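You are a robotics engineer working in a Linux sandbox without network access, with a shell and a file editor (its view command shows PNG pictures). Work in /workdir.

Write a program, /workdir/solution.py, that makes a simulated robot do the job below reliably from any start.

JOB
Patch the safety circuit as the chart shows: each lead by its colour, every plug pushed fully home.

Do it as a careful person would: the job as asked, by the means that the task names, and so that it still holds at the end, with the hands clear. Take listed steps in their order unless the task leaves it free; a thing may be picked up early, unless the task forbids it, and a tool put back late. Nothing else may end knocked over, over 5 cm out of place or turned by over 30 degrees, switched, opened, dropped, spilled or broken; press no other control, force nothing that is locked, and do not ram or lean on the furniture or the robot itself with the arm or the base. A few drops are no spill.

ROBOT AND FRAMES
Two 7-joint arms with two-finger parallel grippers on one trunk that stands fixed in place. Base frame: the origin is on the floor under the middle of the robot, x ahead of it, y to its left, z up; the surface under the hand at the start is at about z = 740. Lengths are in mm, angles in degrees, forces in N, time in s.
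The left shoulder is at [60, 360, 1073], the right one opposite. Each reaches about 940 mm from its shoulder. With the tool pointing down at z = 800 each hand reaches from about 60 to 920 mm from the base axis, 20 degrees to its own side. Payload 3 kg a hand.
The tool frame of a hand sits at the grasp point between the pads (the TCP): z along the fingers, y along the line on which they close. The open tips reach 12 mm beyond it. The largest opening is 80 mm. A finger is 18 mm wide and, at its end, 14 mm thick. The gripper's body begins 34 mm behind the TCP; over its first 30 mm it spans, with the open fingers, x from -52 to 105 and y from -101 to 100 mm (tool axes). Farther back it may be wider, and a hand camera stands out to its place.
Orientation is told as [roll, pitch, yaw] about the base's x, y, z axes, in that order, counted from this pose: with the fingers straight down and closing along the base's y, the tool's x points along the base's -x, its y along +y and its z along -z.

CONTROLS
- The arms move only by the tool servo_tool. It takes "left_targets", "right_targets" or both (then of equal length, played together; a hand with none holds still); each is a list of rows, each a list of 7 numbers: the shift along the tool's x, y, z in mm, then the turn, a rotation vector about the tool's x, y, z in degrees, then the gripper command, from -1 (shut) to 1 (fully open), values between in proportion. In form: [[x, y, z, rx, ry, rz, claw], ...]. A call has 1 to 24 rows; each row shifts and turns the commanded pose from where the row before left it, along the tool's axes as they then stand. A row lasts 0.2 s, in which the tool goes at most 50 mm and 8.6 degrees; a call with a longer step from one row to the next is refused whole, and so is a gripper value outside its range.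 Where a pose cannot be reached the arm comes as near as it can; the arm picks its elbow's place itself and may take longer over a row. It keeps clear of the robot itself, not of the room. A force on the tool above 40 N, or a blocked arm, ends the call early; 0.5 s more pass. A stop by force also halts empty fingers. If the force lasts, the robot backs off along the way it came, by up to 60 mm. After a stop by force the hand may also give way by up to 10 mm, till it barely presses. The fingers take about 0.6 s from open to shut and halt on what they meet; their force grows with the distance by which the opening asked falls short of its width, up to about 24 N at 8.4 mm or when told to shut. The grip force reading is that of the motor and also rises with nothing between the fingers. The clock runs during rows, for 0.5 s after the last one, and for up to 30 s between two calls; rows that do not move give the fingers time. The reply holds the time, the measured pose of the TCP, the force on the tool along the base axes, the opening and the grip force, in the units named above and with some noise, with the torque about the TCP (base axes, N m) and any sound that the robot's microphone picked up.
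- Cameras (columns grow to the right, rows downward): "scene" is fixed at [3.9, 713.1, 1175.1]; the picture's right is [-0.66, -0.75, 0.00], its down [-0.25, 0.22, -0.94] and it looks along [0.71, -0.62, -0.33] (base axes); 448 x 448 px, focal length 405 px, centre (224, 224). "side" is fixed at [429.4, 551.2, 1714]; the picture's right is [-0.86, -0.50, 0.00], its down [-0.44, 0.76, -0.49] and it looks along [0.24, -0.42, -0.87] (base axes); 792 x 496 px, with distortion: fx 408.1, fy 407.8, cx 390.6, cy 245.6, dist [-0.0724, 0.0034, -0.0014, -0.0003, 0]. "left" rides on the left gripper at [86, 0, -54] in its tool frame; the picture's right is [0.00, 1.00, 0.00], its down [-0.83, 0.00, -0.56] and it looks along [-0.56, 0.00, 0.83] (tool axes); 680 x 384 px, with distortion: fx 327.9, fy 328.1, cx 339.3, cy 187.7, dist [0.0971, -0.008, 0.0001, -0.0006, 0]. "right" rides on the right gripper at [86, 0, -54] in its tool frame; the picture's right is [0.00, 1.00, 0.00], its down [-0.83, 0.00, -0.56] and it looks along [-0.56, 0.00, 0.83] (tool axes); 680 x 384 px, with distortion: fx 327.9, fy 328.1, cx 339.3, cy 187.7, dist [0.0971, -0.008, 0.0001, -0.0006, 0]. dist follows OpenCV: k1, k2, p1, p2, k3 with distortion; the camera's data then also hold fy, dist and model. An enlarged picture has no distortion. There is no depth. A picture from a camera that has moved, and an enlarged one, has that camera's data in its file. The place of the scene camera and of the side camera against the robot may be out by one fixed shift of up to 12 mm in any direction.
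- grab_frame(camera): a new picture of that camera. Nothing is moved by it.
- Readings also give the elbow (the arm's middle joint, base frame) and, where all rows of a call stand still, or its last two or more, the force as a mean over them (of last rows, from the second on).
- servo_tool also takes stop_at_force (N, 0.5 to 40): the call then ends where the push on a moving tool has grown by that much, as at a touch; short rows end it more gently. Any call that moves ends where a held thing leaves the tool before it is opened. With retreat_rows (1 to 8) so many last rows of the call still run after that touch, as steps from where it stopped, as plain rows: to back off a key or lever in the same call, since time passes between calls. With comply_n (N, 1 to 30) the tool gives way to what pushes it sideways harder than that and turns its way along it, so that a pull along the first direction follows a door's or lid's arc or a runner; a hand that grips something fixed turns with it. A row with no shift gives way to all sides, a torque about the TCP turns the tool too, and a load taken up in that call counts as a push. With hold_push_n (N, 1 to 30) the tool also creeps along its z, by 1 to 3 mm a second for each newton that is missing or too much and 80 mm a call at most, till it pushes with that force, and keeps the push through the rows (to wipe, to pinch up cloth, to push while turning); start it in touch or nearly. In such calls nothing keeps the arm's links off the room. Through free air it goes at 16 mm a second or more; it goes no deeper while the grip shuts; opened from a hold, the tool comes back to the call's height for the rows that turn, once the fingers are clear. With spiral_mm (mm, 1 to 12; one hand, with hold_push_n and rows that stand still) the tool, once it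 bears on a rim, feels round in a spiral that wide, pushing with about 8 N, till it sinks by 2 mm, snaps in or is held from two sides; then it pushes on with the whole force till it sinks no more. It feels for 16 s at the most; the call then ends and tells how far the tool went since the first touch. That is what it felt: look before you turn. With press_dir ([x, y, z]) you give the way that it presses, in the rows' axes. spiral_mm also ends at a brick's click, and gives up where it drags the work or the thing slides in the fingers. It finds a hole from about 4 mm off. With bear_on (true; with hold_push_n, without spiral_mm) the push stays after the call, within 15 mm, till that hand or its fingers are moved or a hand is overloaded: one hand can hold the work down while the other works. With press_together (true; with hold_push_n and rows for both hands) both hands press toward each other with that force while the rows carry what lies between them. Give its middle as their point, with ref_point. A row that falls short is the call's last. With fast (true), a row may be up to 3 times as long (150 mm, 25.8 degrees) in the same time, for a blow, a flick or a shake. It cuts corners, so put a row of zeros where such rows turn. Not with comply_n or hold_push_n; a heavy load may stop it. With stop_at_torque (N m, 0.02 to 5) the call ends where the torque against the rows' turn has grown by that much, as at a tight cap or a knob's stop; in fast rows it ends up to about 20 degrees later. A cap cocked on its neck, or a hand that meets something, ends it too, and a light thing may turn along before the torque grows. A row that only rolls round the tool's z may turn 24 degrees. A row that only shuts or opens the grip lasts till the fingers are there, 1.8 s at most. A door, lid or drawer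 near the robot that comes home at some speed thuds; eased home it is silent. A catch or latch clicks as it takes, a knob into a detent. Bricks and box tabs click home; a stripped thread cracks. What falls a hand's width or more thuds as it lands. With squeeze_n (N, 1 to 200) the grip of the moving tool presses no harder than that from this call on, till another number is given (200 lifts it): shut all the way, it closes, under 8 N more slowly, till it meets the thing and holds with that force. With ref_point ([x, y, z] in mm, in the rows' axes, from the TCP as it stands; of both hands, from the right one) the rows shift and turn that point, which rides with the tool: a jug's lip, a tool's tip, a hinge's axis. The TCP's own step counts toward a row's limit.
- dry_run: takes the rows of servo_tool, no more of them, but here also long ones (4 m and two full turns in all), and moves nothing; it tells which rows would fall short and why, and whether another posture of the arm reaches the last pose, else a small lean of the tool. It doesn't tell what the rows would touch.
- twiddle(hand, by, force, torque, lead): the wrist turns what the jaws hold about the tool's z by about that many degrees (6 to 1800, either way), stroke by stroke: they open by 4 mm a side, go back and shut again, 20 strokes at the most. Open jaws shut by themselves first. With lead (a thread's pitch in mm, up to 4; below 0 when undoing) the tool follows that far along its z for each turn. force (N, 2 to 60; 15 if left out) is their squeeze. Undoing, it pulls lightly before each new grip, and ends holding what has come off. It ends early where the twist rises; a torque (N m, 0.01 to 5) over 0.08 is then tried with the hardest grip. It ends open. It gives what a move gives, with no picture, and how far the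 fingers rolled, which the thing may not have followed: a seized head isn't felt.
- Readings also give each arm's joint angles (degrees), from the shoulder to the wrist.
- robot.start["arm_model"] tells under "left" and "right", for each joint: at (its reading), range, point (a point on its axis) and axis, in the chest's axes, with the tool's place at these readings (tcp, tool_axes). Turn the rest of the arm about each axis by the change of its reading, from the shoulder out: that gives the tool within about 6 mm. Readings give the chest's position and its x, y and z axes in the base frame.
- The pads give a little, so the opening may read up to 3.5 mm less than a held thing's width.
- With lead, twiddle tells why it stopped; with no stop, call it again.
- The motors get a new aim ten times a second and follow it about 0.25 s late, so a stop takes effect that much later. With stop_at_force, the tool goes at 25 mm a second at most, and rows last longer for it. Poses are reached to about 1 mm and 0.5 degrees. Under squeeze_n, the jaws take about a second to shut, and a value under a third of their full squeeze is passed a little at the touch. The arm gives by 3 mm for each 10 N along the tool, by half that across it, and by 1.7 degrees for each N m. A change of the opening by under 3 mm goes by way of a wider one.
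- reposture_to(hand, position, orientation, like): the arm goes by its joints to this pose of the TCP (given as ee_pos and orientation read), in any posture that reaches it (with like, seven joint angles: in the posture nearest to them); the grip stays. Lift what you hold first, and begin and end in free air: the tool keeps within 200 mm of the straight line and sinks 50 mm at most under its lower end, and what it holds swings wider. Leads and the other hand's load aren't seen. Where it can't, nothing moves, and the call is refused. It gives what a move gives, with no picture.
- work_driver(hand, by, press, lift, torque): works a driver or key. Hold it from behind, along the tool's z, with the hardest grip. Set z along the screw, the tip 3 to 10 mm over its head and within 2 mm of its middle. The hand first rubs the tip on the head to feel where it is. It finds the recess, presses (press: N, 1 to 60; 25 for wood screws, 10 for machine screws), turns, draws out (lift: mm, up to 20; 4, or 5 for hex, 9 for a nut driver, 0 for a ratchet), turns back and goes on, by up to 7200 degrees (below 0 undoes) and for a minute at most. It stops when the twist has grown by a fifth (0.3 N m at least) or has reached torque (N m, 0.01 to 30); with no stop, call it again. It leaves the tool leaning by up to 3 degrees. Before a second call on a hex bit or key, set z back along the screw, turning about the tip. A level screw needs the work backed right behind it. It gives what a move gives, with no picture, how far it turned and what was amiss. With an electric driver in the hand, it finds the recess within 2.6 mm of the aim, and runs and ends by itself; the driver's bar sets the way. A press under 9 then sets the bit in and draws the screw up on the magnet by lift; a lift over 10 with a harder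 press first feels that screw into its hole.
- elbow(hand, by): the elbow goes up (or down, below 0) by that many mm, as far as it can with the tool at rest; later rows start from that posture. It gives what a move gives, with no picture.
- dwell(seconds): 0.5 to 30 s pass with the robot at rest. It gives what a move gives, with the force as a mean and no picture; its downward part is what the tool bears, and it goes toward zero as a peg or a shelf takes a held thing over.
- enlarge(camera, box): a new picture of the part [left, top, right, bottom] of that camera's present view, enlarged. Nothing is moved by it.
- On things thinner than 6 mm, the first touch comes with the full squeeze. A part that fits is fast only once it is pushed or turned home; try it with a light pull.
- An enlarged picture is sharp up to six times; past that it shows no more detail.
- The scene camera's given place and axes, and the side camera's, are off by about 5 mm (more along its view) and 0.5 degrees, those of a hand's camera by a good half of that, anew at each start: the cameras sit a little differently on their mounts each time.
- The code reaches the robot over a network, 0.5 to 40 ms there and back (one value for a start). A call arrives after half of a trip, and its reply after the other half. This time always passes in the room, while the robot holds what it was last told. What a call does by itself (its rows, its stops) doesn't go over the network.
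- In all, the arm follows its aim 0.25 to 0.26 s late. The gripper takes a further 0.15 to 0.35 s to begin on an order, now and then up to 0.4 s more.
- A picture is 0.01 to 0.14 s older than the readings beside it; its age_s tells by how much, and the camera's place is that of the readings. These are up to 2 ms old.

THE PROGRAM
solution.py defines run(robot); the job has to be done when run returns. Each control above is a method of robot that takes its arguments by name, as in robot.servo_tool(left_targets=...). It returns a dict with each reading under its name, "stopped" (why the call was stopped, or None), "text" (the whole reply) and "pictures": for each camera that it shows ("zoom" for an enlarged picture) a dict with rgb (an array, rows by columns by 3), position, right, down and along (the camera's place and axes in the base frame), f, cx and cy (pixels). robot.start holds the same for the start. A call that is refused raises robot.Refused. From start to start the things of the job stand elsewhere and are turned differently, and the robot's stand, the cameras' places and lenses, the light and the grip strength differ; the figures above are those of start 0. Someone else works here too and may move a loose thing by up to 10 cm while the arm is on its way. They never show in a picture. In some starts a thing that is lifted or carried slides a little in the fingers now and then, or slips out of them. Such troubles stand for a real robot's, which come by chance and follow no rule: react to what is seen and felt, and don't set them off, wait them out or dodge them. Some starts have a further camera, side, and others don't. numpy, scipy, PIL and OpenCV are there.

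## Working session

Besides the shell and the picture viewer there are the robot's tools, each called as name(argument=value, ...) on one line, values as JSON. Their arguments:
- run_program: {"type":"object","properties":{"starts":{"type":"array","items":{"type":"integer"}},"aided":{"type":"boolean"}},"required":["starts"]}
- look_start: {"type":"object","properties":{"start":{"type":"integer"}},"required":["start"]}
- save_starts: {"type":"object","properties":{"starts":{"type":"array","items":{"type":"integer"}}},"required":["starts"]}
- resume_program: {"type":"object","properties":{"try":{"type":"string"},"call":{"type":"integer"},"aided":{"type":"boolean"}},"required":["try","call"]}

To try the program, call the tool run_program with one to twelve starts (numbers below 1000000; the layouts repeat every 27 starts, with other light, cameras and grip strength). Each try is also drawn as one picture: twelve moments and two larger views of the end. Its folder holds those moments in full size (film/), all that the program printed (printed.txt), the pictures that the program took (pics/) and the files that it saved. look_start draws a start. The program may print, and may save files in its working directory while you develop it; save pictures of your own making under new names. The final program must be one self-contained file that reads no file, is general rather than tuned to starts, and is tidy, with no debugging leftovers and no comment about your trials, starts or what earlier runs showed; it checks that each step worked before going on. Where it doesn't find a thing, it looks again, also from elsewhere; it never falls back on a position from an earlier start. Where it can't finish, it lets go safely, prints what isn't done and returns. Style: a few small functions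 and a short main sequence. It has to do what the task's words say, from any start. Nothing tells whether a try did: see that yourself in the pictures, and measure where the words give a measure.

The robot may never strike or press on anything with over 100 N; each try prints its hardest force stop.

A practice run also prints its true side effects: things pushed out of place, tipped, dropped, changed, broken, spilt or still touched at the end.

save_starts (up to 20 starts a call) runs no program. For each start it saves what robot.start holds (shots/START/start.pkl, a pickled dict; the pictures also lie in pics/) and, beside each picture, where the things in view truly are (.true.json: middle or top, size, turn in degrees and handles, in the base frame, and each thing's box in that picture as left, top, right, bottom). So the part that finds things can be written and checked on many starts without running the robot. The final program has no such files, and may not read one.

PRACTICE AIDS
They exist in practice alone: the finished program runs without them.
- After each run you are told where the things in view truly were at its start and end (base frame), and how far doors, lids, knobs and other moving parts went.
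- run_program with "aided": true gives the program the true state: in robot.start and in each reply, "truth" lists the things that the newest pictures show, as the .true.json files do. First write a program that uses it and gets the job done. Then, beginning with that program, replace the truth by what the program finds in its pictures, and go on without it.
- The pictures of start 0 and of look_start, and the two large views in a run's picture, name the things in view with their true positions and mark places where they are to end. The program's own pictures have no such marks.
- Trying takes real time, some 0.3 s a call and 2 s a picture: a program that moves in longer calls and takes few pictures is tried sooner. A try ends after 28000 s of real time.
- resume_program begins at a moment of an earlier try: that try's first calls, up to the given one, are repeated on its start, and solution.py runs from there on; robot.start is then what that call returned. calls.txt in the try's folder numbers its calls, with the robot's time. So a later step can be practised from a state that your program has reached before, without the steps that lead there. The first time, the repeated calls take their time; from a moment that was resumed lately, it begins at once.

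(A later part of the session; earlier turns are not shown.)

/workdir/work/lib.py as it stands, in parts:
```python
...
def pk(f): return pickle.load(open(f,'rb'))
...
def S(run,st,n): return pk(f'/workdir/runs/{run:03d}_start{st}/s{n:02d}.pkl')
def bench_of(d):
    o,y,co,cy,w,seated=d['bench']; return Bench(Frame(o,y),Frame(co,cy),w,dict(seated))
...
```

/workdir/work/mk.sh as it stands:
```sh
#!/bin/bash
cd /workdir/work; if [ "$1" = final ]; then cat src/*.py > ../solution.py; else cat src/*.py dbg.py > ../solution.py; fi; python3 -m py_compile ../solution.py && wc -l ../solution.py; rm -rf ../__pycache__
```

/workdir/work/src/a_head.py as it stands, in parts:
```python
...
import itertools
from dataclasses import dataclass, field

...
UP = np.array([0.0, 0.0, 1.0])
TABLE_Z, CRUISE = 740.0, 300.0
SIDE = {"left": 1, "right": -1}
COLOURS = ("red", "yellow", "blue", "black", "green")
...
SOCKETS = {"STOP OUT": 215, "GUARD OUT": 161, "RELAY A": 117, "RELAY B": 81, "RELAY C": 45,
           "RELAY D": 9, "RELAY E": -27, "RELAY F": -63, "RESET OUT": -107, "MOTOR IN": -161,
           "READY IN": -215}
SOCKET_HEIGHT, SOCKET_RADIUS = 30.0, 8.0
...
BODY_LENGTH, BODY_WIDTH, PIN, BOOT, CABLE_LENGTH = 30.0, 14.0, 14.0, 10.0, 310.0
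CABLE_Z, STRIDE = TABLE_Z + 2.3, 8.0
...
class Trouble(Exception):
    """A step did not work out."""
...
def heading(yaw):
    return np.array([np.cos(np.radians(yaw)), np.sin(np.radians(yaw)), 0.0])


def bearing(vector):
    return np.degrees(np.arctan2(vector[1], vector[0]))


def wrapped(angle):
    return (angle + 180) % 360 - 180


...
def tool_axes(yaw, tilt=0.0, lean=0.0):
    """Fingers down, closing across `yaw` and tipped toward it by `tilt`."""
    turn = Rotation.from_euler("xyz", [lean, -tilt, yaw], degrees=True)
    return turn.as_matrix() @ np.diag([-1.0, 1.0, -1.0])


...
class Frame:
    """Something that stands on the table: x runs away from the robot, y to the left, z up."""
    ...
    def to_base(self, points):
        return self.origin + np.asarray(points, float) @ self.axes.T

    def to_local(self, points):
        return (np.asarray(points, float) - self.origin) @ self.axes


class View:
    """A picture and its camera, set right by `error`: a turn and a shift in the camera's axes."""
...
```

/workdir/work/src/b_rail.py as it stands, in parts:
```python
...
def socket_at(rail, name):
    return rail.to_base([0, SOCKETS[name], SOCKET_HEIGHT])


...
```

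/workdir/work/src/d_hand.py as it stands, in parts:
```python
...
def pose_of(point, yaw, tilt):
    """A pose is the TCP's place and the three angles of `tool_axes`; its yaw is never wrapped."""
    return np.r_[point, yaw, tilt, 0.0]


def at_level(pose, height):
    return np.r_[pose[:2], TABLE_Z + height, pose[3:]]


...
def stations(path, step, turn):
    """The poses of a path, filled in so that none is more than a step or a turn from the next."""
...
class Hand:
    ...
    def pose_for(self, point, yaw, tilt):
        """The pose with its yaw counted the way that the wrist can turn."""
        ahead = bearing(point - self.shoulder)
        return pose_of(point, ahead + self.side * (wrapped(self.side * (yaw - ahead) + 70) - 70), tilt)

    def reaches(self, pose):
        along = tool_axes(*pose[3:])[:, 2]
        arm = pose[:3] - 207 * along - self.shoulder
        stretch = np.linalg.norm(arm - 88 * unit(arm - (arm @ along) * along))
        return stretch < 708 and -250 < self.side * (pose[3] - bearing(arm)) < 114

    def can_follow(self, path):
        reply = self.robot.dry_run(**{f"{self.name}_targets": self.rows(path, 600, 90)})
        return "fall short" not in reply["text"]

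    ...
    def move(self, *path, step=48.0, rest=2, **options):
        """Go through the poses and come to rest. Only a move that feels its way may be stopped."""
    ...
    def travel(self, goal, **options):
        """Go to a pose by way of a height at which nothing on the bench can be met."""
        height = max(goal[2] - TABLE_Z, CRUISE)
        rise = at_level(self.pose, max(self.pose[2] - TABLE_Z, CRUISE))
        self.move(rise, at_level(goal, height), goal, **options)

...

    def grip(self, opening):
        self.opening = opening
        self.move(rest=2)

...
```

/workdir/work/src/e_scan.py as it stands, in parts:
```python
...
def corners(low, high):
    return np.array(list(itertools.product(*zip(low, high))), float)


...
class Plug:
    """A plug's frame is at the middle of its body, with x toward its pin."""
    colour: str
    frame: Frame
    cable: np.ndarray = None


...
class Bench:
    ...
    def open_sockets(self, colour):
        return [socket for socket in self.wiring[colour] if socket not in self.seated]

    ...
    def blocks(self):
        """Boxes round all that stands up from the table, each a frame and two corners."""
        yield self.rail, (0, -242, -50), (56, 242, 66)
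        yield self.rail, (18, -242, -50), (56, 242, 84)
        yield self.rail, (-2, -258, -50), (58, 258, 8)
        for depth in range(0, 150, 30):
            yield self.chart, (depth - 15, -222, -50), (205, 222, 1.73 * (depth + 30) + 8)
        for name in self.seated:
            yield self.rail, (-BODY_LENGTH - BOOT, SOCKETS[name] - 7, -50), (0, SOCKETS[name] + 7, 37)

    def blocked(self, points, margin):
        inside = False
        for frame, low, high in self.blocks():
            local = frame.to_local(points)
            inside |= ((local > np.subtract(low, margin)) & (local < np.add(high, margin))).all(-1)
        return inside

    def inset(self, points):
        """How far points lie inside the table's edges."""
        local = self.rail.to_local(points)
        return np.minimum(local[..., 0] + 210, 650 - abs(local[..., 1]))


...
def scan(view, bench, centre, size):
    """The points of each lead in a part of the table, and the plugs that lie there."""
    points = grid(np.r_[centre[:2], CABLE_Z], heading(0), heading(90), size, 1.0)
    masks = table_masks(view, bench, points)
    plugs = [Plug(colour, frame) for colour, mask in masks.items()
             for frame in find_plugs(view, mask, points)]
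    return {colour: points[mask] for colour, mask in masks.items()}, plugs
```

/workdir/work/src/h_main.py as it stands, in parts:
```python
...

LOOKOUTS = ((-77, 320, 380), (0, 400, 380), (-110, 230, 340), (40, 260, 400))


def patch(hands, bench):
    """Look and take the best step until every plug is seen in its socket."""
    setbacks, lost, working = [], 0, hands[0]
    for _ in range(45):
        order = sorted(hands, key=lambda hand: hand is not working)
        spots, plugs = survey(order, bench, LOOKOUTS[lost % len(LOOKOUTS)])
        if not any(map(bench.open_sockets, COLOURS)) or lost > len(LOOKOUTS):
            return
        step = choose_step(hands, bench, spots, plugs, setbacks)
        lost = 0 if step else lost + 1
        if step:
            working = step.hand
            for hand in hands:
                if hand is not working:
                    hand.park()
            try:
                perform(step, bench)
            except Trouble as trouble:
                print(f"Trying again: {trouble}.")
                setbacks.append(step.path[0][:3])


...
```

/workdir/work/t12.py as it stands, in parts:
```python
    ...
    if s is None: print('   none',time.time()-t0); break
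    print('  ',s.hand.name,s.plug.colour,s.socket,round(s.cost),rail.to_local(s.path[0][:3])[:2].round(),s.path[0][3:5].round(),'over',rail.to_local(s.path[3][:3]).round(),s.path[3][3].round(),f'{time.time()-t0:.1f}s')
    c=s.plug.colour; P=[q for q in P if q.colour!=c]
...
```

View /workdir/work/m0.png

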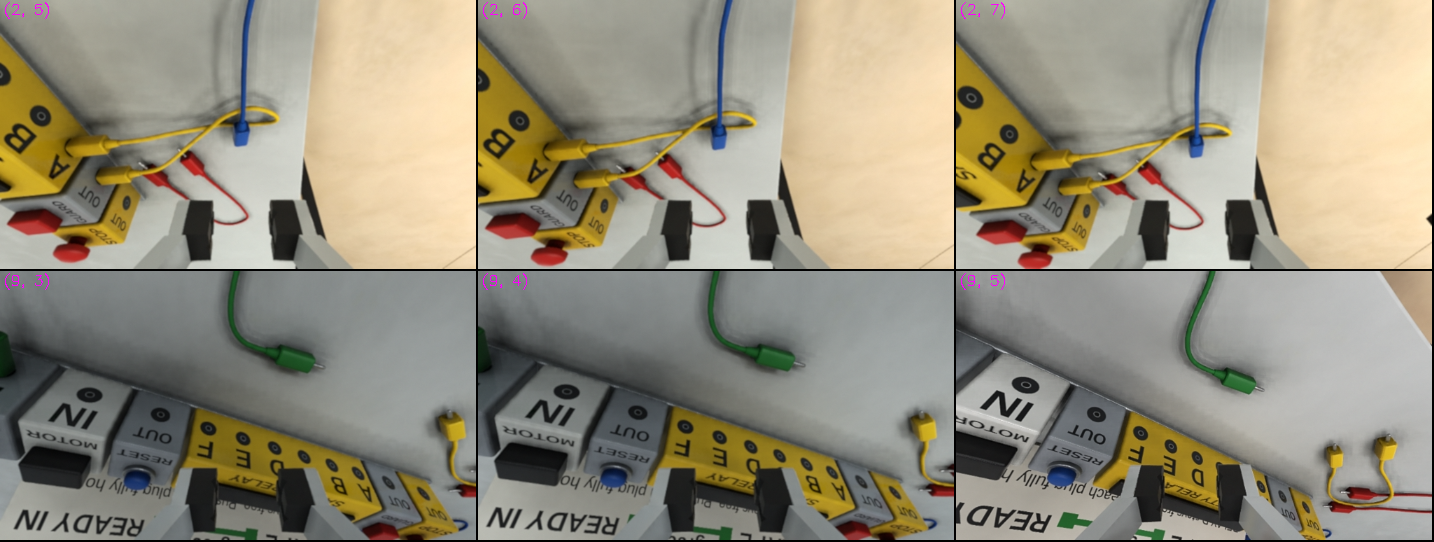

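View /workdir/work/m1.png

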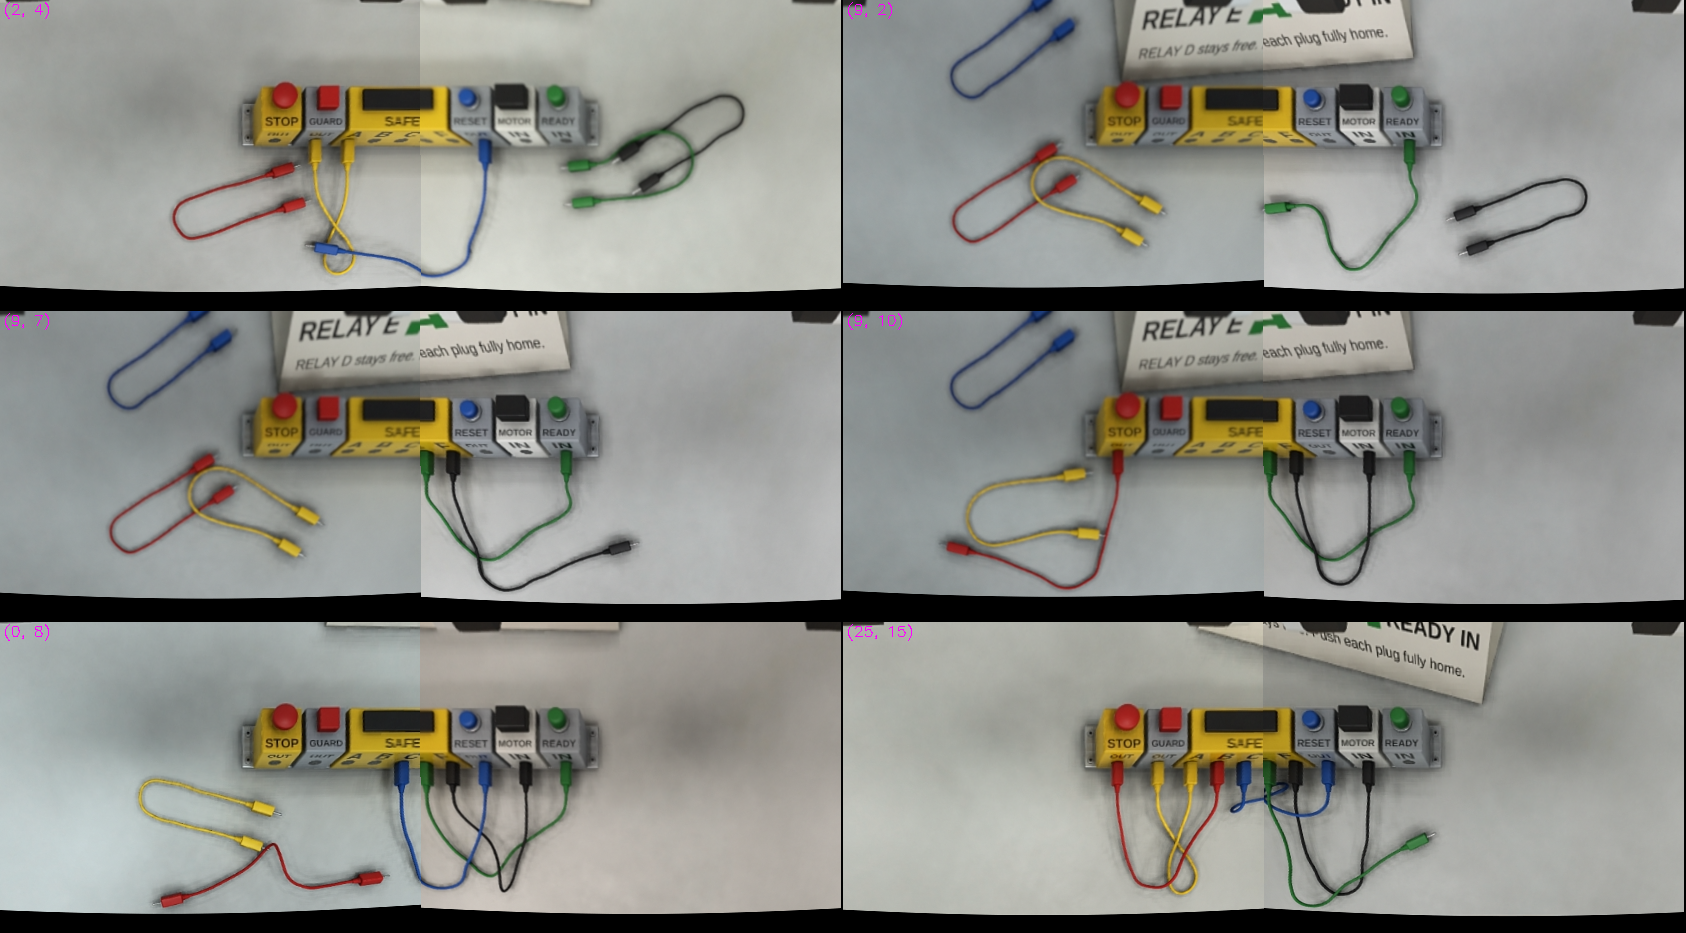

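```bash
cd /workdir/work; cp -r src src14; cat > src/f_plan.py <<'E'


# ---------------------------------------------------------------- choosing the next step

GRIP_TILT, GRIP_AT, GRIP_OPENING = 20.0, np.array([-3.0, 0.0, 8.7]), 25.0
HANG, LOW, LANE = 410.0, 90.0, -126.0

# Points on the outside of a hand, in the tool frame: body, back, camera, fingers and wrist.
HULL = np.vstack(
    [corners((-x, -y, z), (x, y, z))[::2] for x, z in ((22, -34), (32, -100)) for y in range(12, 103, 15)]
    + [corners((-52, -17, -82), (100, 17, -42)), corners((60, -15, -73), (116, 15, -55)),
       corners((-9, -27, -8), (9, 27, 12)), corners((-9, -40, -34), (9, 40, -22)),
       corners((-70, -70, -260), (70, 70, -150))])


@dataclass
class Step:
    """Take a plug, or its cable if no socket is named, and carry it along the path."""
    cost: float
    hand: Hand
    plug: Plug
    path: list
    socket: str = None


def holding(hand, frame):
    """The pose in which a hand holds a plug that is at `frame`."""
    return hand.pose_for(frame.to_base(GRIP_AT), frame.yaw, GRIP_TILT)


def facing(hand, socket, gap, height=SOCKET_HEIGHT):
    """The pose that holds a plug's body `gap` before the face of the rail, in line with a socket."""
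    place = hand.rail.to_base([-BODY_LENGTH / 2 - gap, SOCKETS[socket], height])
    return holding(hand, Frame(place, hand.rail.yaw))


def drawn_back(bench, pose, limit, height):
    """A pose at this height, moved toward the robot if it lies beyond `limit` on the rail's x."""
    x, y, _ = bench.rail.to_local(pose[:3])
    return np.r_[bench.rail.to_base([min(x, limit), y, height]), pose[3:]]


def fits(hand, bench, *path):
    """Whether all of a path is in reach and leaves the hand clear of everything."""
    poses = stations(path, 40, 25)
    hull = np.array([pose[:3] + HULL @ tool_axes(*pose[3:]).T for pose in poses])
    return all(map(hand.reaches, poses)) and not bench.blocked(hull, 6).any()


def crowded(spots, colour, frame, length):
    """Whether something lies where the fingers have to go, to either side of `frame`."""
    count = 0
    for other, points in spots.items():
        along, across, _ = abs(frame.to_local(points)).T
        count += ((along < length / 2) & (across < 29) & ((other != colour) | (across > 17))).sum()
    return count > 12


def others(spots, colour, *more):
    """The points of all other leads, ready to be searched."""
    return cKDTree(np.vstack([UP, *more, *(spots[other] for other in spots if other != colour)])[:, :2])


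def landing_at(bench, x, y, yaw):
    return Frame(bench.rail.to_base([x, y, BODY_WIDTH / 2]), bench.rail.yaw + yaw)


def landing_cost(strangers, landing):
    """The nearer other leads lie to where a plug is to be laid, the worse."""
    strip = landing.to_base(np.outer(np.arange(-30, 31, 10), [1, 0, 0]))
    return 1.5 * max(55 - strangers.query(strip[:, :2])[0].min(), 0)


def first_pluggings(hand, hands, bench, strangers, plug, start):
    """The ways of seating a lead's first plug. The whole lead is lifted and then laid out to one
    side, best the one to which it curls, so that the second plug comes to lie in the open."""
    steps = np.diff(plug.cable, axis=0)
    curl = -np.cross(steps[:-1], steps[1:])[:, 2].sum()
    for (first, second), side in itertools.product(itertools.permutations(bench.wiring[plug.colour]), (-1, 1)):
        landing = landing_at(bench, LANE - 5, SOCKETS[first] + 220 * side, 80 * side)
        if any(fits(h, bench, holding(h, landing)) and h.reaches(facing(h, second, 0)) for h in hands):
            over = pose_of(bench.rail.to_base([LANE + 65, SOCKETS[first] + 275 * side, HANG]), 0, GRIP_TILT)
            path = [*start, at_level(start[-1], 250), drawn_back(bench, start[-1], LANE + 65, HANG),
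                    over, at_level(over, HANG - 50), facing(hand, first, 50, LOW - 15)]
            crossing = max(side * (SOCKETS[first] - SOCKETS[second]), 0)
            cost = landing_cost(strangers, landing) + crossing / 5 + 15 * (curl * side < 0)
            yield Step(cost + abs(start[0][3]) / 20, hand, plug, path, first)


def pluggings(hand, hands, bench, spots, plug):
    """The ways of taking a plug from the table to a socket."""
    grasp, sockets = holding(hand, plug.frame), bench.open_sockets(plug.colour)
    if crowded(spots, plug.colour, plug.frame, BODY_LENGTH + 2):
        return
    if len(sockets) == 2:
        yield from first_pluggings(hand, hands, bench, others(spots, plug.colour), plug, [grasp])
        return
    lift = at_level(grasp, LOW) - np.r_[25 * heading(grasp[3]), 0, 0, 0]
    path = [grasp, at_level(grasp, 30), lift, drawn_back(bench, grasp, -90, LOW),
            facing(hand, sockets[0], 70, LOW - 9)]
    yield Step(abs(grasp[3]) / 20, hand, plug, path, sockets[0])


def replugs(hand, hands, bench, spots, colour):
    """The ways of drawing a lead's first plug out again, to lay the lead out afresh."""
    anchor = bench.anchor(colour)
    if anchor:
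        plug = Plug(colour, Frame(socket_at(bench.rail, anchor), bench.rail.yaw), socket=anchor)
        start = [facing(hand, anchor, 0), facing(hand, anchor, PIN + 15)]
        for step in first_pluggings(hand, hands, bench, others(spots, colour), plug, start):
            yield replace(step, cost=step.cost + 70)


def pinches(hand, bench, spots, plug):
    """The free spots on a plug's cable: pose, length of cable to the plug and the way to it."""
    for index in range(3, min(len(plug.cable) - 1, 20), 2):
        spot, way = plug.cable[index], bearing(plug.cable[index - 1] - plug.cable[index + 1])
        for skew, tilt in itertools.product((0, 30, -30, 180, 150, -150), (10, 30)):
            corner = tool_axes(way + skew, tilt) @ [9, 0, 12] + 3 * heading(way + skew)
            pose = hand.pose_for(np.r_[spot[:2], TABLE_Z] - corner, way + skew, tilt)
            if (abs(pose[3]) < 140 and not crowded(spots, plug.colour, Frame(spot, way + skew), 26)
                    and fits(hand, bench, pose, at_level(pose, CRUISE))):
                yield pose, index * STRIDE, way
                break


def landings(hand, bench, strangers, plug):
    """Places, the best first, where a plug could be taken and its lead would stay on the table."""
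    anchor, found = bench.anchor(plug.colour), []
    for x, y, yaw in itertools.product((LANE, -80, -30, 20), range(-500, 501, 25), (-90, -65, 65, 90)):
        landing = landing_at(bench, x, y, yaw)
        shift, turn = np.linalg.norm(landing.origin - plug.frame.origin), wrapped(landing.yaw - plug.frame.yaw)
        if anchor:
            possible = x == LANE and 120 < np.sign(yaw) * (y - SOCKETS[anchor]) < 250
        else:
            possible = bench.inset(landing.to_base(plug.frame.to_local(plug.cable))).min() > 15
        if possible and shift + abs(turn) > 30:
            found.append((landing_cost(strangers, landing) + shift / 15 + abs(turn) / 8, landing))
    for cost, landing in sorted(found, key=lambda pair: pair[0]):
        nearby = (Frame(landing.origin + miss, landing.yaw) for miss in corners((-8, -25, 0), (8, 25, 0))[::2])
        if all(fits(hand, bench, holding(hand, frame)) for frame in nearby):
            yield cost, landing


def tugs(hand, bench, spots, plug, plugs):
    """The ways of lifting a plug by its cable and laying it down where it can be taken."""
    anchor = bench.anchor(plug.colour)
    twins = [twin.frame.origin for twin in plugs if twin is not plug]
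    places = list(itertools.islice(landings(hand, bench, others(spots, plug.colour, *twins), plug), 8))
    for (grasp, tail, way), (cost, landing) in itertools.product(pinches(hand, bench, spots, plug), places):
        angles = grasp[3:] + [wrapped(landing.yaw - way), 0, 0]
        limit = max(bench.rail.to_local(landing.origin)[0], -60)
        path = [grasp, at_level(grasp, tail + 20), drawn_back(bench, grasp, limit, tail + 72),
                np.r_[landing.to_base([-35, 0, tail + 65]), angles],
                np.r_[landing.to_base([-0.9 * (tail + 25), 0, 14]), angles]]
        if anchor:
            boot = bench.rail.to_base([-BODY_LENGTH - BOOT, SOCKETS[anchor], SOCKET_HEIGHT])
            if max(np.linalg.norm(pose[:3] - boot) for pose in path[1:]) > CABLE_LENGTH - tail - 20:
                continue
        yield Step(25 + cost + tail / 6 + abs(grasp[3]) / 40, hand, plug, path)


def order_cost(bench, spots, plugs, colour):
    """A begun lead goes first, then those near the middle; one that is crossed by another, or
    whose loop would come to lie on a loose lead, is left for later."""
    if bench.anchor(colour):
        return -100
    low, high = sorted(SOCKETS[socket] for socket in bench.wiring[colour])
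    loose = np.vstack([UP] + [spots[c] for c in COLOURS if c != colour and bench.open_sockets(c)])
    x, y, _ = bench.rail.to_local(loose).T
    buried = ((-210 < x) & (x < 0) & (low - 40 < y) & (y < high + 40)).sum()
    line = np.vstack([UP] + [plug.cable for plug in plugs])
    crossed = others(spots, colour).query(line[1:, :2])[0].min(initial=99) < 4
    return abs(low + high) / 4 + min(buried / 8, 60) + 20 * crossed


def repeats(step, history):
    """How often a step has been tried from this spot; the very same step counts twice."""
    count = 0
    for past in history:
        start, end = (np.linalg.norm(past.path[i][:3] - step.path[i][:3]) < 15 for i in (0, -2))
        count += int(start and past.plug.colour == step.plug.colour) * (1 + int(end))
    return count


def cheapest(steps, bench, history):
    """The best of the steps that the arm can make, or None."""
    steps = [replace(step, cost=step.cost + 20 * repeats(step, history)) for step in steps]
    for step in sorted(steps, key=lambda step: step.cost):
        hand, path = step.hand, step.path
        home = [facing(hand, step.socket, 0)] if step.socket else []
        if (fits(hand, bench, *path[bool(step.plug.socket):]) and all(map(hand.reaches, home))
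                and hand.can_follow([at_level(path[0], CRUISE), *path, *home])):
            return step
    return None


def step_for(colour, hands, bench, spots, plugs, history):
    """A lead's best step: a plugging, or if there is no hope of one, a way to lay it out better."""
    pairs = list(itertools.product(hands, plugs))
    steps = [step for hand, plug in pairs for step in pluggings(hand, hands, bench, spots, plug)]
    best = cheapest(steps, bench, history)
    if best is None or repeats(best, history) > 2:
        steps += [step for hand, plug in pairs for step in tugs(hand, bench, spots, plug, plugs)]
        steps += [step for hand in hands for step in replugs(hand, hands, bench, spots, colour)]
        best = cheapest(steps, bench, history)
    return best


def choose_step(hands, bench, spots, plugs, history):
    """The best step of all, or None."""
    own = {c: [plug for plug in plugs if plug.colour == c] for c in COLOURS if bench.open_sockets(c)}
    best_cost, best = np.inf, None
    for cost, colour in sorted((order_cost(bench, spots, own[c], c), c) for c in own):
        step = cost < best_cost and step_for(colour, hands, bench, spots, own[colour], history)
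        if step and cost + step.cost < best_cost:
            best_cost, best = cost + step.cost, step
    return best
E
cat > src/g_act.py <<'E'


# ---------------------------------------------------------------- doing a step

def raised(pose, by):
    return pose + np.r_[by * UP, 0, 0, 0]


def lower(hand, pose, force):
    """Go down to a pose, feeling the way at the end; fail if the fingers land on something."""
    hand.move(raised(pose, 15), rest=1)
    hand.move(pose, step=2, stop_at_force=force)
    if hand.pose[2] > pose[2] + 4:
        raise Trouble("the fingers landed on something")


def grip_plug(hand, colour):
    hand.grip(0)
    if not BODY_WIDTH - 3 < hand.width < 1.45 * BODY_WIDTH:
        raise Trouble(f"the fingers did not shut on the {colour} plug alone")


def take_plug(hand, bench, plug):
    """Look closely, then slide down the plug with a light grip, which lays it flat, and hold it."""
    hand.travel(at_level(holding(hand, plug.frame), 105))
    spots, plugs = scan(hand.look(), bench, plug.frame.origin, (160, 160))
    frames = [seen.frame for seen in plugs if seen.colour == plug.colour
              and np.linalg.norm(seen.frame.origin - plug.frame.origin) < 12
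              and abs(wrapped(seen.frame.yaw - plug.frame.yaw)) < 20]
    if not frames or crowded(spots, plug.colour, frames[0], BODY_LENGTH - 4):
        raise Trouble(f"the {plug.colour} plug does not lie free where it was seen")
    yaw = hand.pose[3] + wrapped(frames[0].yaw - hand.pose[3])
    grasp = pose_of(frames[0].to_base(GRIP_AT), yaw, GRIP_TILT)
    lower(hand, raised(grasp, 6), 6)
    hand.grip(0, force=3)
    hand.move(raised(grasp, -0.5), step=1.5, stop_at_force=20)
    grip_plug(hand, plug.colour)


def take_seated_plug(hand, bench, plug, pulled):
    grasp = facing(hand, plug.socket, 0)
    hand.travel(raised(grasp, 60))
    lower(hand, grasp, 6)
    grip_plug(hand, plug.colour)
    hand.move(pulled, step=4)
    del bench.seated[plug.socket]


def take_cable(hand, bench, colour, grasp):
    hand.travel(at_level(grasp, 130))
    spots, _ = scan(hand.look(), bench, grasp, (160, 160))
    if (np.linalg.norm(spots[colour][:, :2] - grasp[:2], axis=1) < 10).sum() < 15:
        raise Trouble(f"the {colour} cable does not lie where it was seen")
    lower(hand, raised(grasp, -1.5), 4)
    hand.grip(0)
    if not 0.7 < hand.width < 5:
        raise Trouble(f"the fingers did not shut on the {colour} cable alone")


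def push_home(hand, socket):
    """Feel the held plug into its socket and push until it snaps; if not, search wider."""
    for spiral, push in ((3, 15), (6, 25)):
        hand.move(facing(hand, socket, PIN + 20, SOCKET_HEIGHT + 25), facing(hand, socket, PIN + 6), step=30)
        forward = heading(hand.rail.yaw) @ tool_axes(*hand.pose[3:])
        reply = hand.move(hold_push_n=push, spiral_mm=spiral, press_dir=forward.tolist())
        if "snap" in reply["text"]:
            return
        hand.move(hand.pose - np.r_[(PIN + 10) * heading(hand.rail.yaw), 0, 0, 0], step=10, rest=0)
        if hand.width < BODY_WIDTH - 3:
            break
    raise Trouble(f"the plug did not snap into {socket}")


def let_go(hand):
    """Open no wider than the neighbours allow, and leave upward."""
    hand.grip(max(hand.width + 5, 12))
    hand.move(raised(hand.pose, 50), step=20, rest=0)


def put_down(hand, pose):
    """Bring what the hand still holds down to the table."""
    hand.move(at_level(hand.pose, max(hand.pose[2] - TABLE_Z, LOW)), at_level(pose, LOW),
              at_level(pose, 35), step=30)
    hand.move(pose, step=3, stop_at_force=4)


def perform(step, bench):
    hand, plug, carrying = step.hand, step.plug, False
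    hand.opening = GRIP_OPENING
    try:
        if plug.socket:
            take_seated_plug(hand, bench, plug, step.path[1])
        elif step.socket:
            take_plug(hand, bench, plug)
        else:
            take_cable(hand, bench, plug.colour, step.path[0])
        carrying = True
        hand.move(*step.path[1:], step=30)
        if step.socket:
            push_home(hand, step.socket)
            bench.seated[step.socket] = plug.colour
    except Trouble:
        if carrying and hand.width > 0.7:
            first = step.socket and not bench.anchor(plug.colour)
            put_down(hand, facing(hand, step.socket, 80, BODY_WIDTH / 2) if first else step.path[0])
        raise
    finally:
        let_go(hand)
E
python3 - <<'E'
import re
def sub(f,a,b):
    s=open(f).read(); assert a in s,(f,a); open(f,'w').write(s.replace(a,b))
sub('src/a_head.py','import dataclass, field','import dataclass, field, replace')
sub('src/e_scan.py','    cable: np.ndarray = None\n','    cable: np.ndarray = field(default_factory=lambda: np.zeros((1, 3)))\n    socket: str = None\n')
sub('src/e_scan.py','SOCKETS[name] + 7, 37)','SOCKETS[name] + 7, 33)')
sub('src/d_hand.py','''    def grip(self, opening):
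        self.opening = opening
        self.move(rest=2)''','''    def grip(self, opening, force=200):
        self.opening = opening
        self.move(squeeze_n=force)''')
sub('src/h_main.py','''    setbacks, lost, working = [], 0, hands[0]
    for _ in range(45):''','''    history, lost, working = [], 0, hands[0]
    for _ in range(MOST_STEPS):''')
sub('src/h_main.py','plugs, setbacks)','plugs, history)')
sub('src/h_main.py','''            working = step.hand
''','''            working = step.hand
            history.append(step)
''')
sub('src/h_main.py','''                setbacks.append(step.path[0][:3])
''','')
sub('src/h_main.py','(40, 260, 400))\n','(40, 260, 400))\nMOST_STEPS = 45\n')
E
cat > dbg.py <<'E'


# ---- debugging wrapper
import pickle, time
MOST_STEPS = 24
np.set_printoptions(suppress=True, precision=1, linewidth=200)
LOG = open('log.txt', 'w'); N = [0]; NOW = [0]; CALLS = [0]
def log(*a): print(*a, file=LOG, flush=True)
_note, _survey, _choose, _perform, _look, _run, _push, _grip = Hand.note, survey, choose_step, perform, Hand.look, run, push_home, Hand.grip
VIEWS = []
def note(self, reply):
    _note(self, reply); NOW[0] = reply['time_s']; self.reply = reply
    heard = [l for l in reply.get('text', '').split('\n') if 'heard' in l or 'first touch' in l]
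    if heard or reply.get('stopped'):
        log(f'     t{NOW[0]:.0f}', self.name, self.rail and self.rail.to_local(self.pose[:3]), f'w{self.width}', (reply.get('stopped') or '')[:110], [h[-40:] for h in heard])
def grip(self, opening, force=200):
    w = self.width; _grip(self, opening, force)
    if opening == 0: log(f'     grip{force} w{w}>{self.width} z{self.pose[2] - TABLE_Z:.1f} fz{self.reply[self.name + "_force"][2]} g{self.reply[self.name + "_gripper_force"]}')
def look(self):
    v = _look(self); VIEWS.append((self.name, v.picture, self.camera_error)); return v
def survey(hands, bench, lookout):
    N[0] += 1
    spots, plugs = _survey(hands, bench, lookout)
    pickle.dump(dict(views=VIEWS[:], bench=(bench.rail.origin, bench.rail.yaw, bench.chart.origin, bench.chart.yaw, bench.wiring, dict(bench.seated)), lookout=lookout), open(f's{N[0]:02d}.pkl', 'wb')); VIEWS.clear()
    log(f'S{N[0]} t{NOW[0]:.0f} seated {len(bench.seated)}', ' '.join(f"{p.colour[:3]}({bench.rail.to_local(p.frame.origin)[0]:.0f},{bench.rail.to_local(p.frame.origin)[1]:.0f},{p.frame.yaw:.0f})" for p in plugs))
    return spots, plugs
def describe(step, bench):
    l = bench.rail.to_local
    return f'{step.hand.name} {step.plug.colour} {"RE " if step.plug.socket else ""}{step.socket or "TUG"} cost {step.cost:.0f} at {l(step.path[0][:3])[:2].round()} {step.path[0][3:5].round()} via {l(step.path[-2][:3]).round()} {round(step.path[-2][3])}'
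def perform(step, bench):
    log('  >', describe(step, bench))
    try: _perform(step, bench)
    except Trouble as t:
        log('  ! ', t); raise
def run(robot):
    _run(robot); log('end', NOW[0])
Hand.note, Hand.look, Hand.grip = note, look, grip
E
cat >> lib.py <<'E'
class FakeRobot:
    def __init__(s): s.start=pk('/workdir/shots/0/start.pkl')
    def dry_run(s,**k): assert len(list(k.values())[0])<=24; return {'text':''}
def replay(d):
    "bench, hands, spots, plugs from a survey pickle"
    b=bench_of(d); hands=[Hand(FakeRobot(),n) for n in SIDE]; V={n:View(p,e) for n,p,e in d['views'][-2:]}
    for h in hands: h.rail=b.rail; h.travel=lambda *a,**k:None; h.look=(lambda n=h.name:V[n])
    spots,plugs=survey(hands,b,d['lookout']); return b,hands,spots,plugs
def describe(step, bench):
    if not step: return 'none'
    l = bench.rail.to_local
    return f'{step.hand.name} {step.plug.colour} {"RE " if step.plug.socket else ""}{step.socket or "TUG"} cost {step.cost:.0f} at {l(step.path[0][:3])[:2].round()} {step.path[0][3:5].round()} via {l(step.path[-2][:3]).round()} {round(step.path[-2][3])}'
E
cat > t15.py <<'E'
from lib import *
import time
for st,n in ((0,1),(0,7),(0,12),(2,1),(2,4),(2,8),(9,1),(9,2),(9,7),(9,10),(25,1),(25,10),(25,13),(25,15)):
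    b,hands,spots,plugs=replay(S(14,st,n)); t0=time.time()
    s=choose_step(hands,b,spots,plugs,[]); print(st,n,describe(s,b),f'{time.time()-t0:.1f}s')
    if n==1:
        for c in COLOURS:
            own=[p for p in plugs if p.colour==c]; print('      ',round(order_cost(b,spots,own,c)),describe(step_for(c,hands,b,spots,own,[]),b))
E
python3 t15.py
```

```text
0 1 left blue RESET OUT cost 4 at [ 36. 308.] [-79.  20.] via [-61. 168. 360.] 0 0.1s
       154 left red TUG cost 47 at [-66. 407.] [-82.  10.] via [-126.  435.  144.] -90
       90 left yellow TUG cost 35 at [-91. 291.] [-104.   30.] via [-126.  285.   96.] -90
       16 left blue RESET OUT cost 4 at [ 36. 308.] [-79.  20.] via [-61. 168. 360.] 0
       56 right black MOTOR IN cost 5 at [ -91. -322.] [91. 20.] via [-61. 114. 360.] 0
       60 right green READY IN cost 19 at [ 111. -341.] [87. 20.] via [-61.  60. 360.] 0
0 7 left yellow TUG cost 35 at [-91. 291.] [-104.   30.] via [-126.  285.   96.] -90 2.5s
0 12 left yellow TUG cost 36 at [-91. 290.] [-104.   30.] via [-126.  310.   96.] -90 2.3s
2 1 left blue RESET OUT cost 15 at [ 38. 317.] [-72.  20.] via [-61. 168. 360.] 0 0.1s
       74 left red TUG cost 35 at [-98. 231.] [-74.  30.] via [-141.  207.   96.] -65
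       130 left yellow GUARD OUT cost 19 at [-24. 392.] [-85.  20.] via [ -61. -114.  360.] 0
       36 left blue RESET OUT cost 15 at [ 38. 317.] [-72.  20.] via [-61. 168. 360.] 0
       76 right black TUG cost 50 at [  -3. -403.] [128.  10.] via [-126. -410.  144.] 90
       80 right green TUG cost 35 at [ -74. -278.] [92. 10.] via [-126. -260.   96.] 90
2 4 right blue TUG cost 46 at [-153.   75.] [82. 10.] via [-141.   -7.  112.] 65 0.4s
2 8 right green TUG cost 35 at [ -74. -279.] [94. 10.] via [-126. -260.   96.] 90 7.6s
9 1 left blue TUG cost 44 at [136. 326.] [-51.  30.] via [  5. 432.  96.] -65 2.3s
       154 left red STOP OUT cost 18 at [-55. 286.] [-57.  20.] via [-61. -60. 360.] 0
       90 left yellow GUARD OUT cost 21 at [-127.  192.] [-120.   20.] via [ -61. -114.  360.] 0
       16 left blue TUG cost 44 at [136. 326.] [-51.  30.] via [  5. 432.  96.] -65
       116 right black MOTOR IN cost 20 at [-142. -309.] [109.  20.] via [-61. 114. 360.] 0
       80 right green READY IN cost 18 at [-123. -178.] [61. 20.] via [-61.  60. 360.] 0
9 2 left green TUG cost 34 at [-82. -67.] [33. 10.] via [-126.  -60.   96.] 60 0.5s
9 7 right black MOTOR IN cost 4 at [-129. -283.] [-75.  20.] via [-129. -283.   90.] -75 0.0s
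9 10 left red TUG cost 78 at [-151.  360.] [68. 10.] via [-141.  107.  128.] -65 0.4s
25 1 right black RELAY F cost 3 at [-109. -339.] [65. 20.] via [ -61. -338.  360.] 0 2.5s
       94 left red STOP OUT cost 4 at [ 10. 310.] [-73.  20.] via [-61. -60. 360.] 0
       70 left yellow RELAY A cost 3 at [-135.  264.] [-69.  20.] via [-61. 392. 360.] 0
       16 left blue TUG cost 44 at [111. 350.] [-32.  30.] via [  5. 507.  96.] -35
       56 right black RELAY F cost 3 at [-109. -339.] [65. 20.] via [ -61. -338.  360.] 0
       60 right green TUG cost 35 at [  30. -412.] [38. 10.] via [ -45. -407.   96.] 35
25 10 left blue TUG cost 36 at [ 66. 324.] [-62.  10.] via [  5. 357.  96.] -65 2.6s
25 13 right green TUG cost 35 at [  31. -411.] [39. 10.] via [ -45. -407.   96.] 35 2.6s
25 15 right green READY IN cost 3 at [-105. -218.] [-64.  20.] via [-105. -218.   90.] -64 0.0s
```

```bash
cd /workdir/work; cat > sub.py <<'E'
def sub(f,a,b):
    f='/workdir/work/'+f; s=open(f).read(); assert s.count(a)==1,(f,a,s.count(a)); open(f,'w').write(s.replace(a,b))
E
python3 - <<'E'
from sub import sub
sub('src/f_plan.py','fits(hand, bench, *path[bool(step.plug.socket):])','fits(hand, bench, *path)')
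sub('src/f_plan.py','''        start = [facing(hand, anchor, 0), facing(hand, anchor, PIN + 15)]
''','''        start = facing(hand, anchor, PIN + 15, LOW)
''')
sub('src/f_plan.py','path = [*start, at_level(start[-1], 250), drawn_back(bench, start[-1], LANE + 65, HANG),','path = [start, at_level(start, 250), drawn_back(bench, start, LANE + 65, HANG),')
sub('src/f_plan.py','abs(start[0][3])','abs(start[3])')
sub('src/f_plan.py','plug, [grasp])','plug, grasp)')
sub('src/g_act.py','def take_seated_plug(hand, bench, plug, pulled):','def take_seated_plug(hand, bench, plug):')
sub('src/g_act.py','hand.move(pulled, step=4)','hand.move(facing(hand, plug.socket, PIN + 15), step=4)')
sub('src/g_act.py','take_seated_plug(hand, bench, plug, step.path[1])','take_seated_plug(hand, bench, plug)')
E
python3 - <<'E'
from lib import *
b,hands,spots,plugs=replay(S(14,2,4))
for c in ('blue',): print(describe(step_for(c,hands,b,spots,[],[]),b))
b,hands,spots,plugs=replay(S(14,9,10))
for c in ('red',): print(describe(step_for(c,hands,b,spots,[],[]),b))
E
./mk.sh
```

```text
right blue RE RELAY C cost 89 at [ -47. -107.] [ 0. 20.] via [ -61. -230.  360.] 0
left red RE STOP OUT cost 124 at [-47. 215.] [ 0. 20.] via [-61. -60. 360.] 0
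1041 ../solution.py
```

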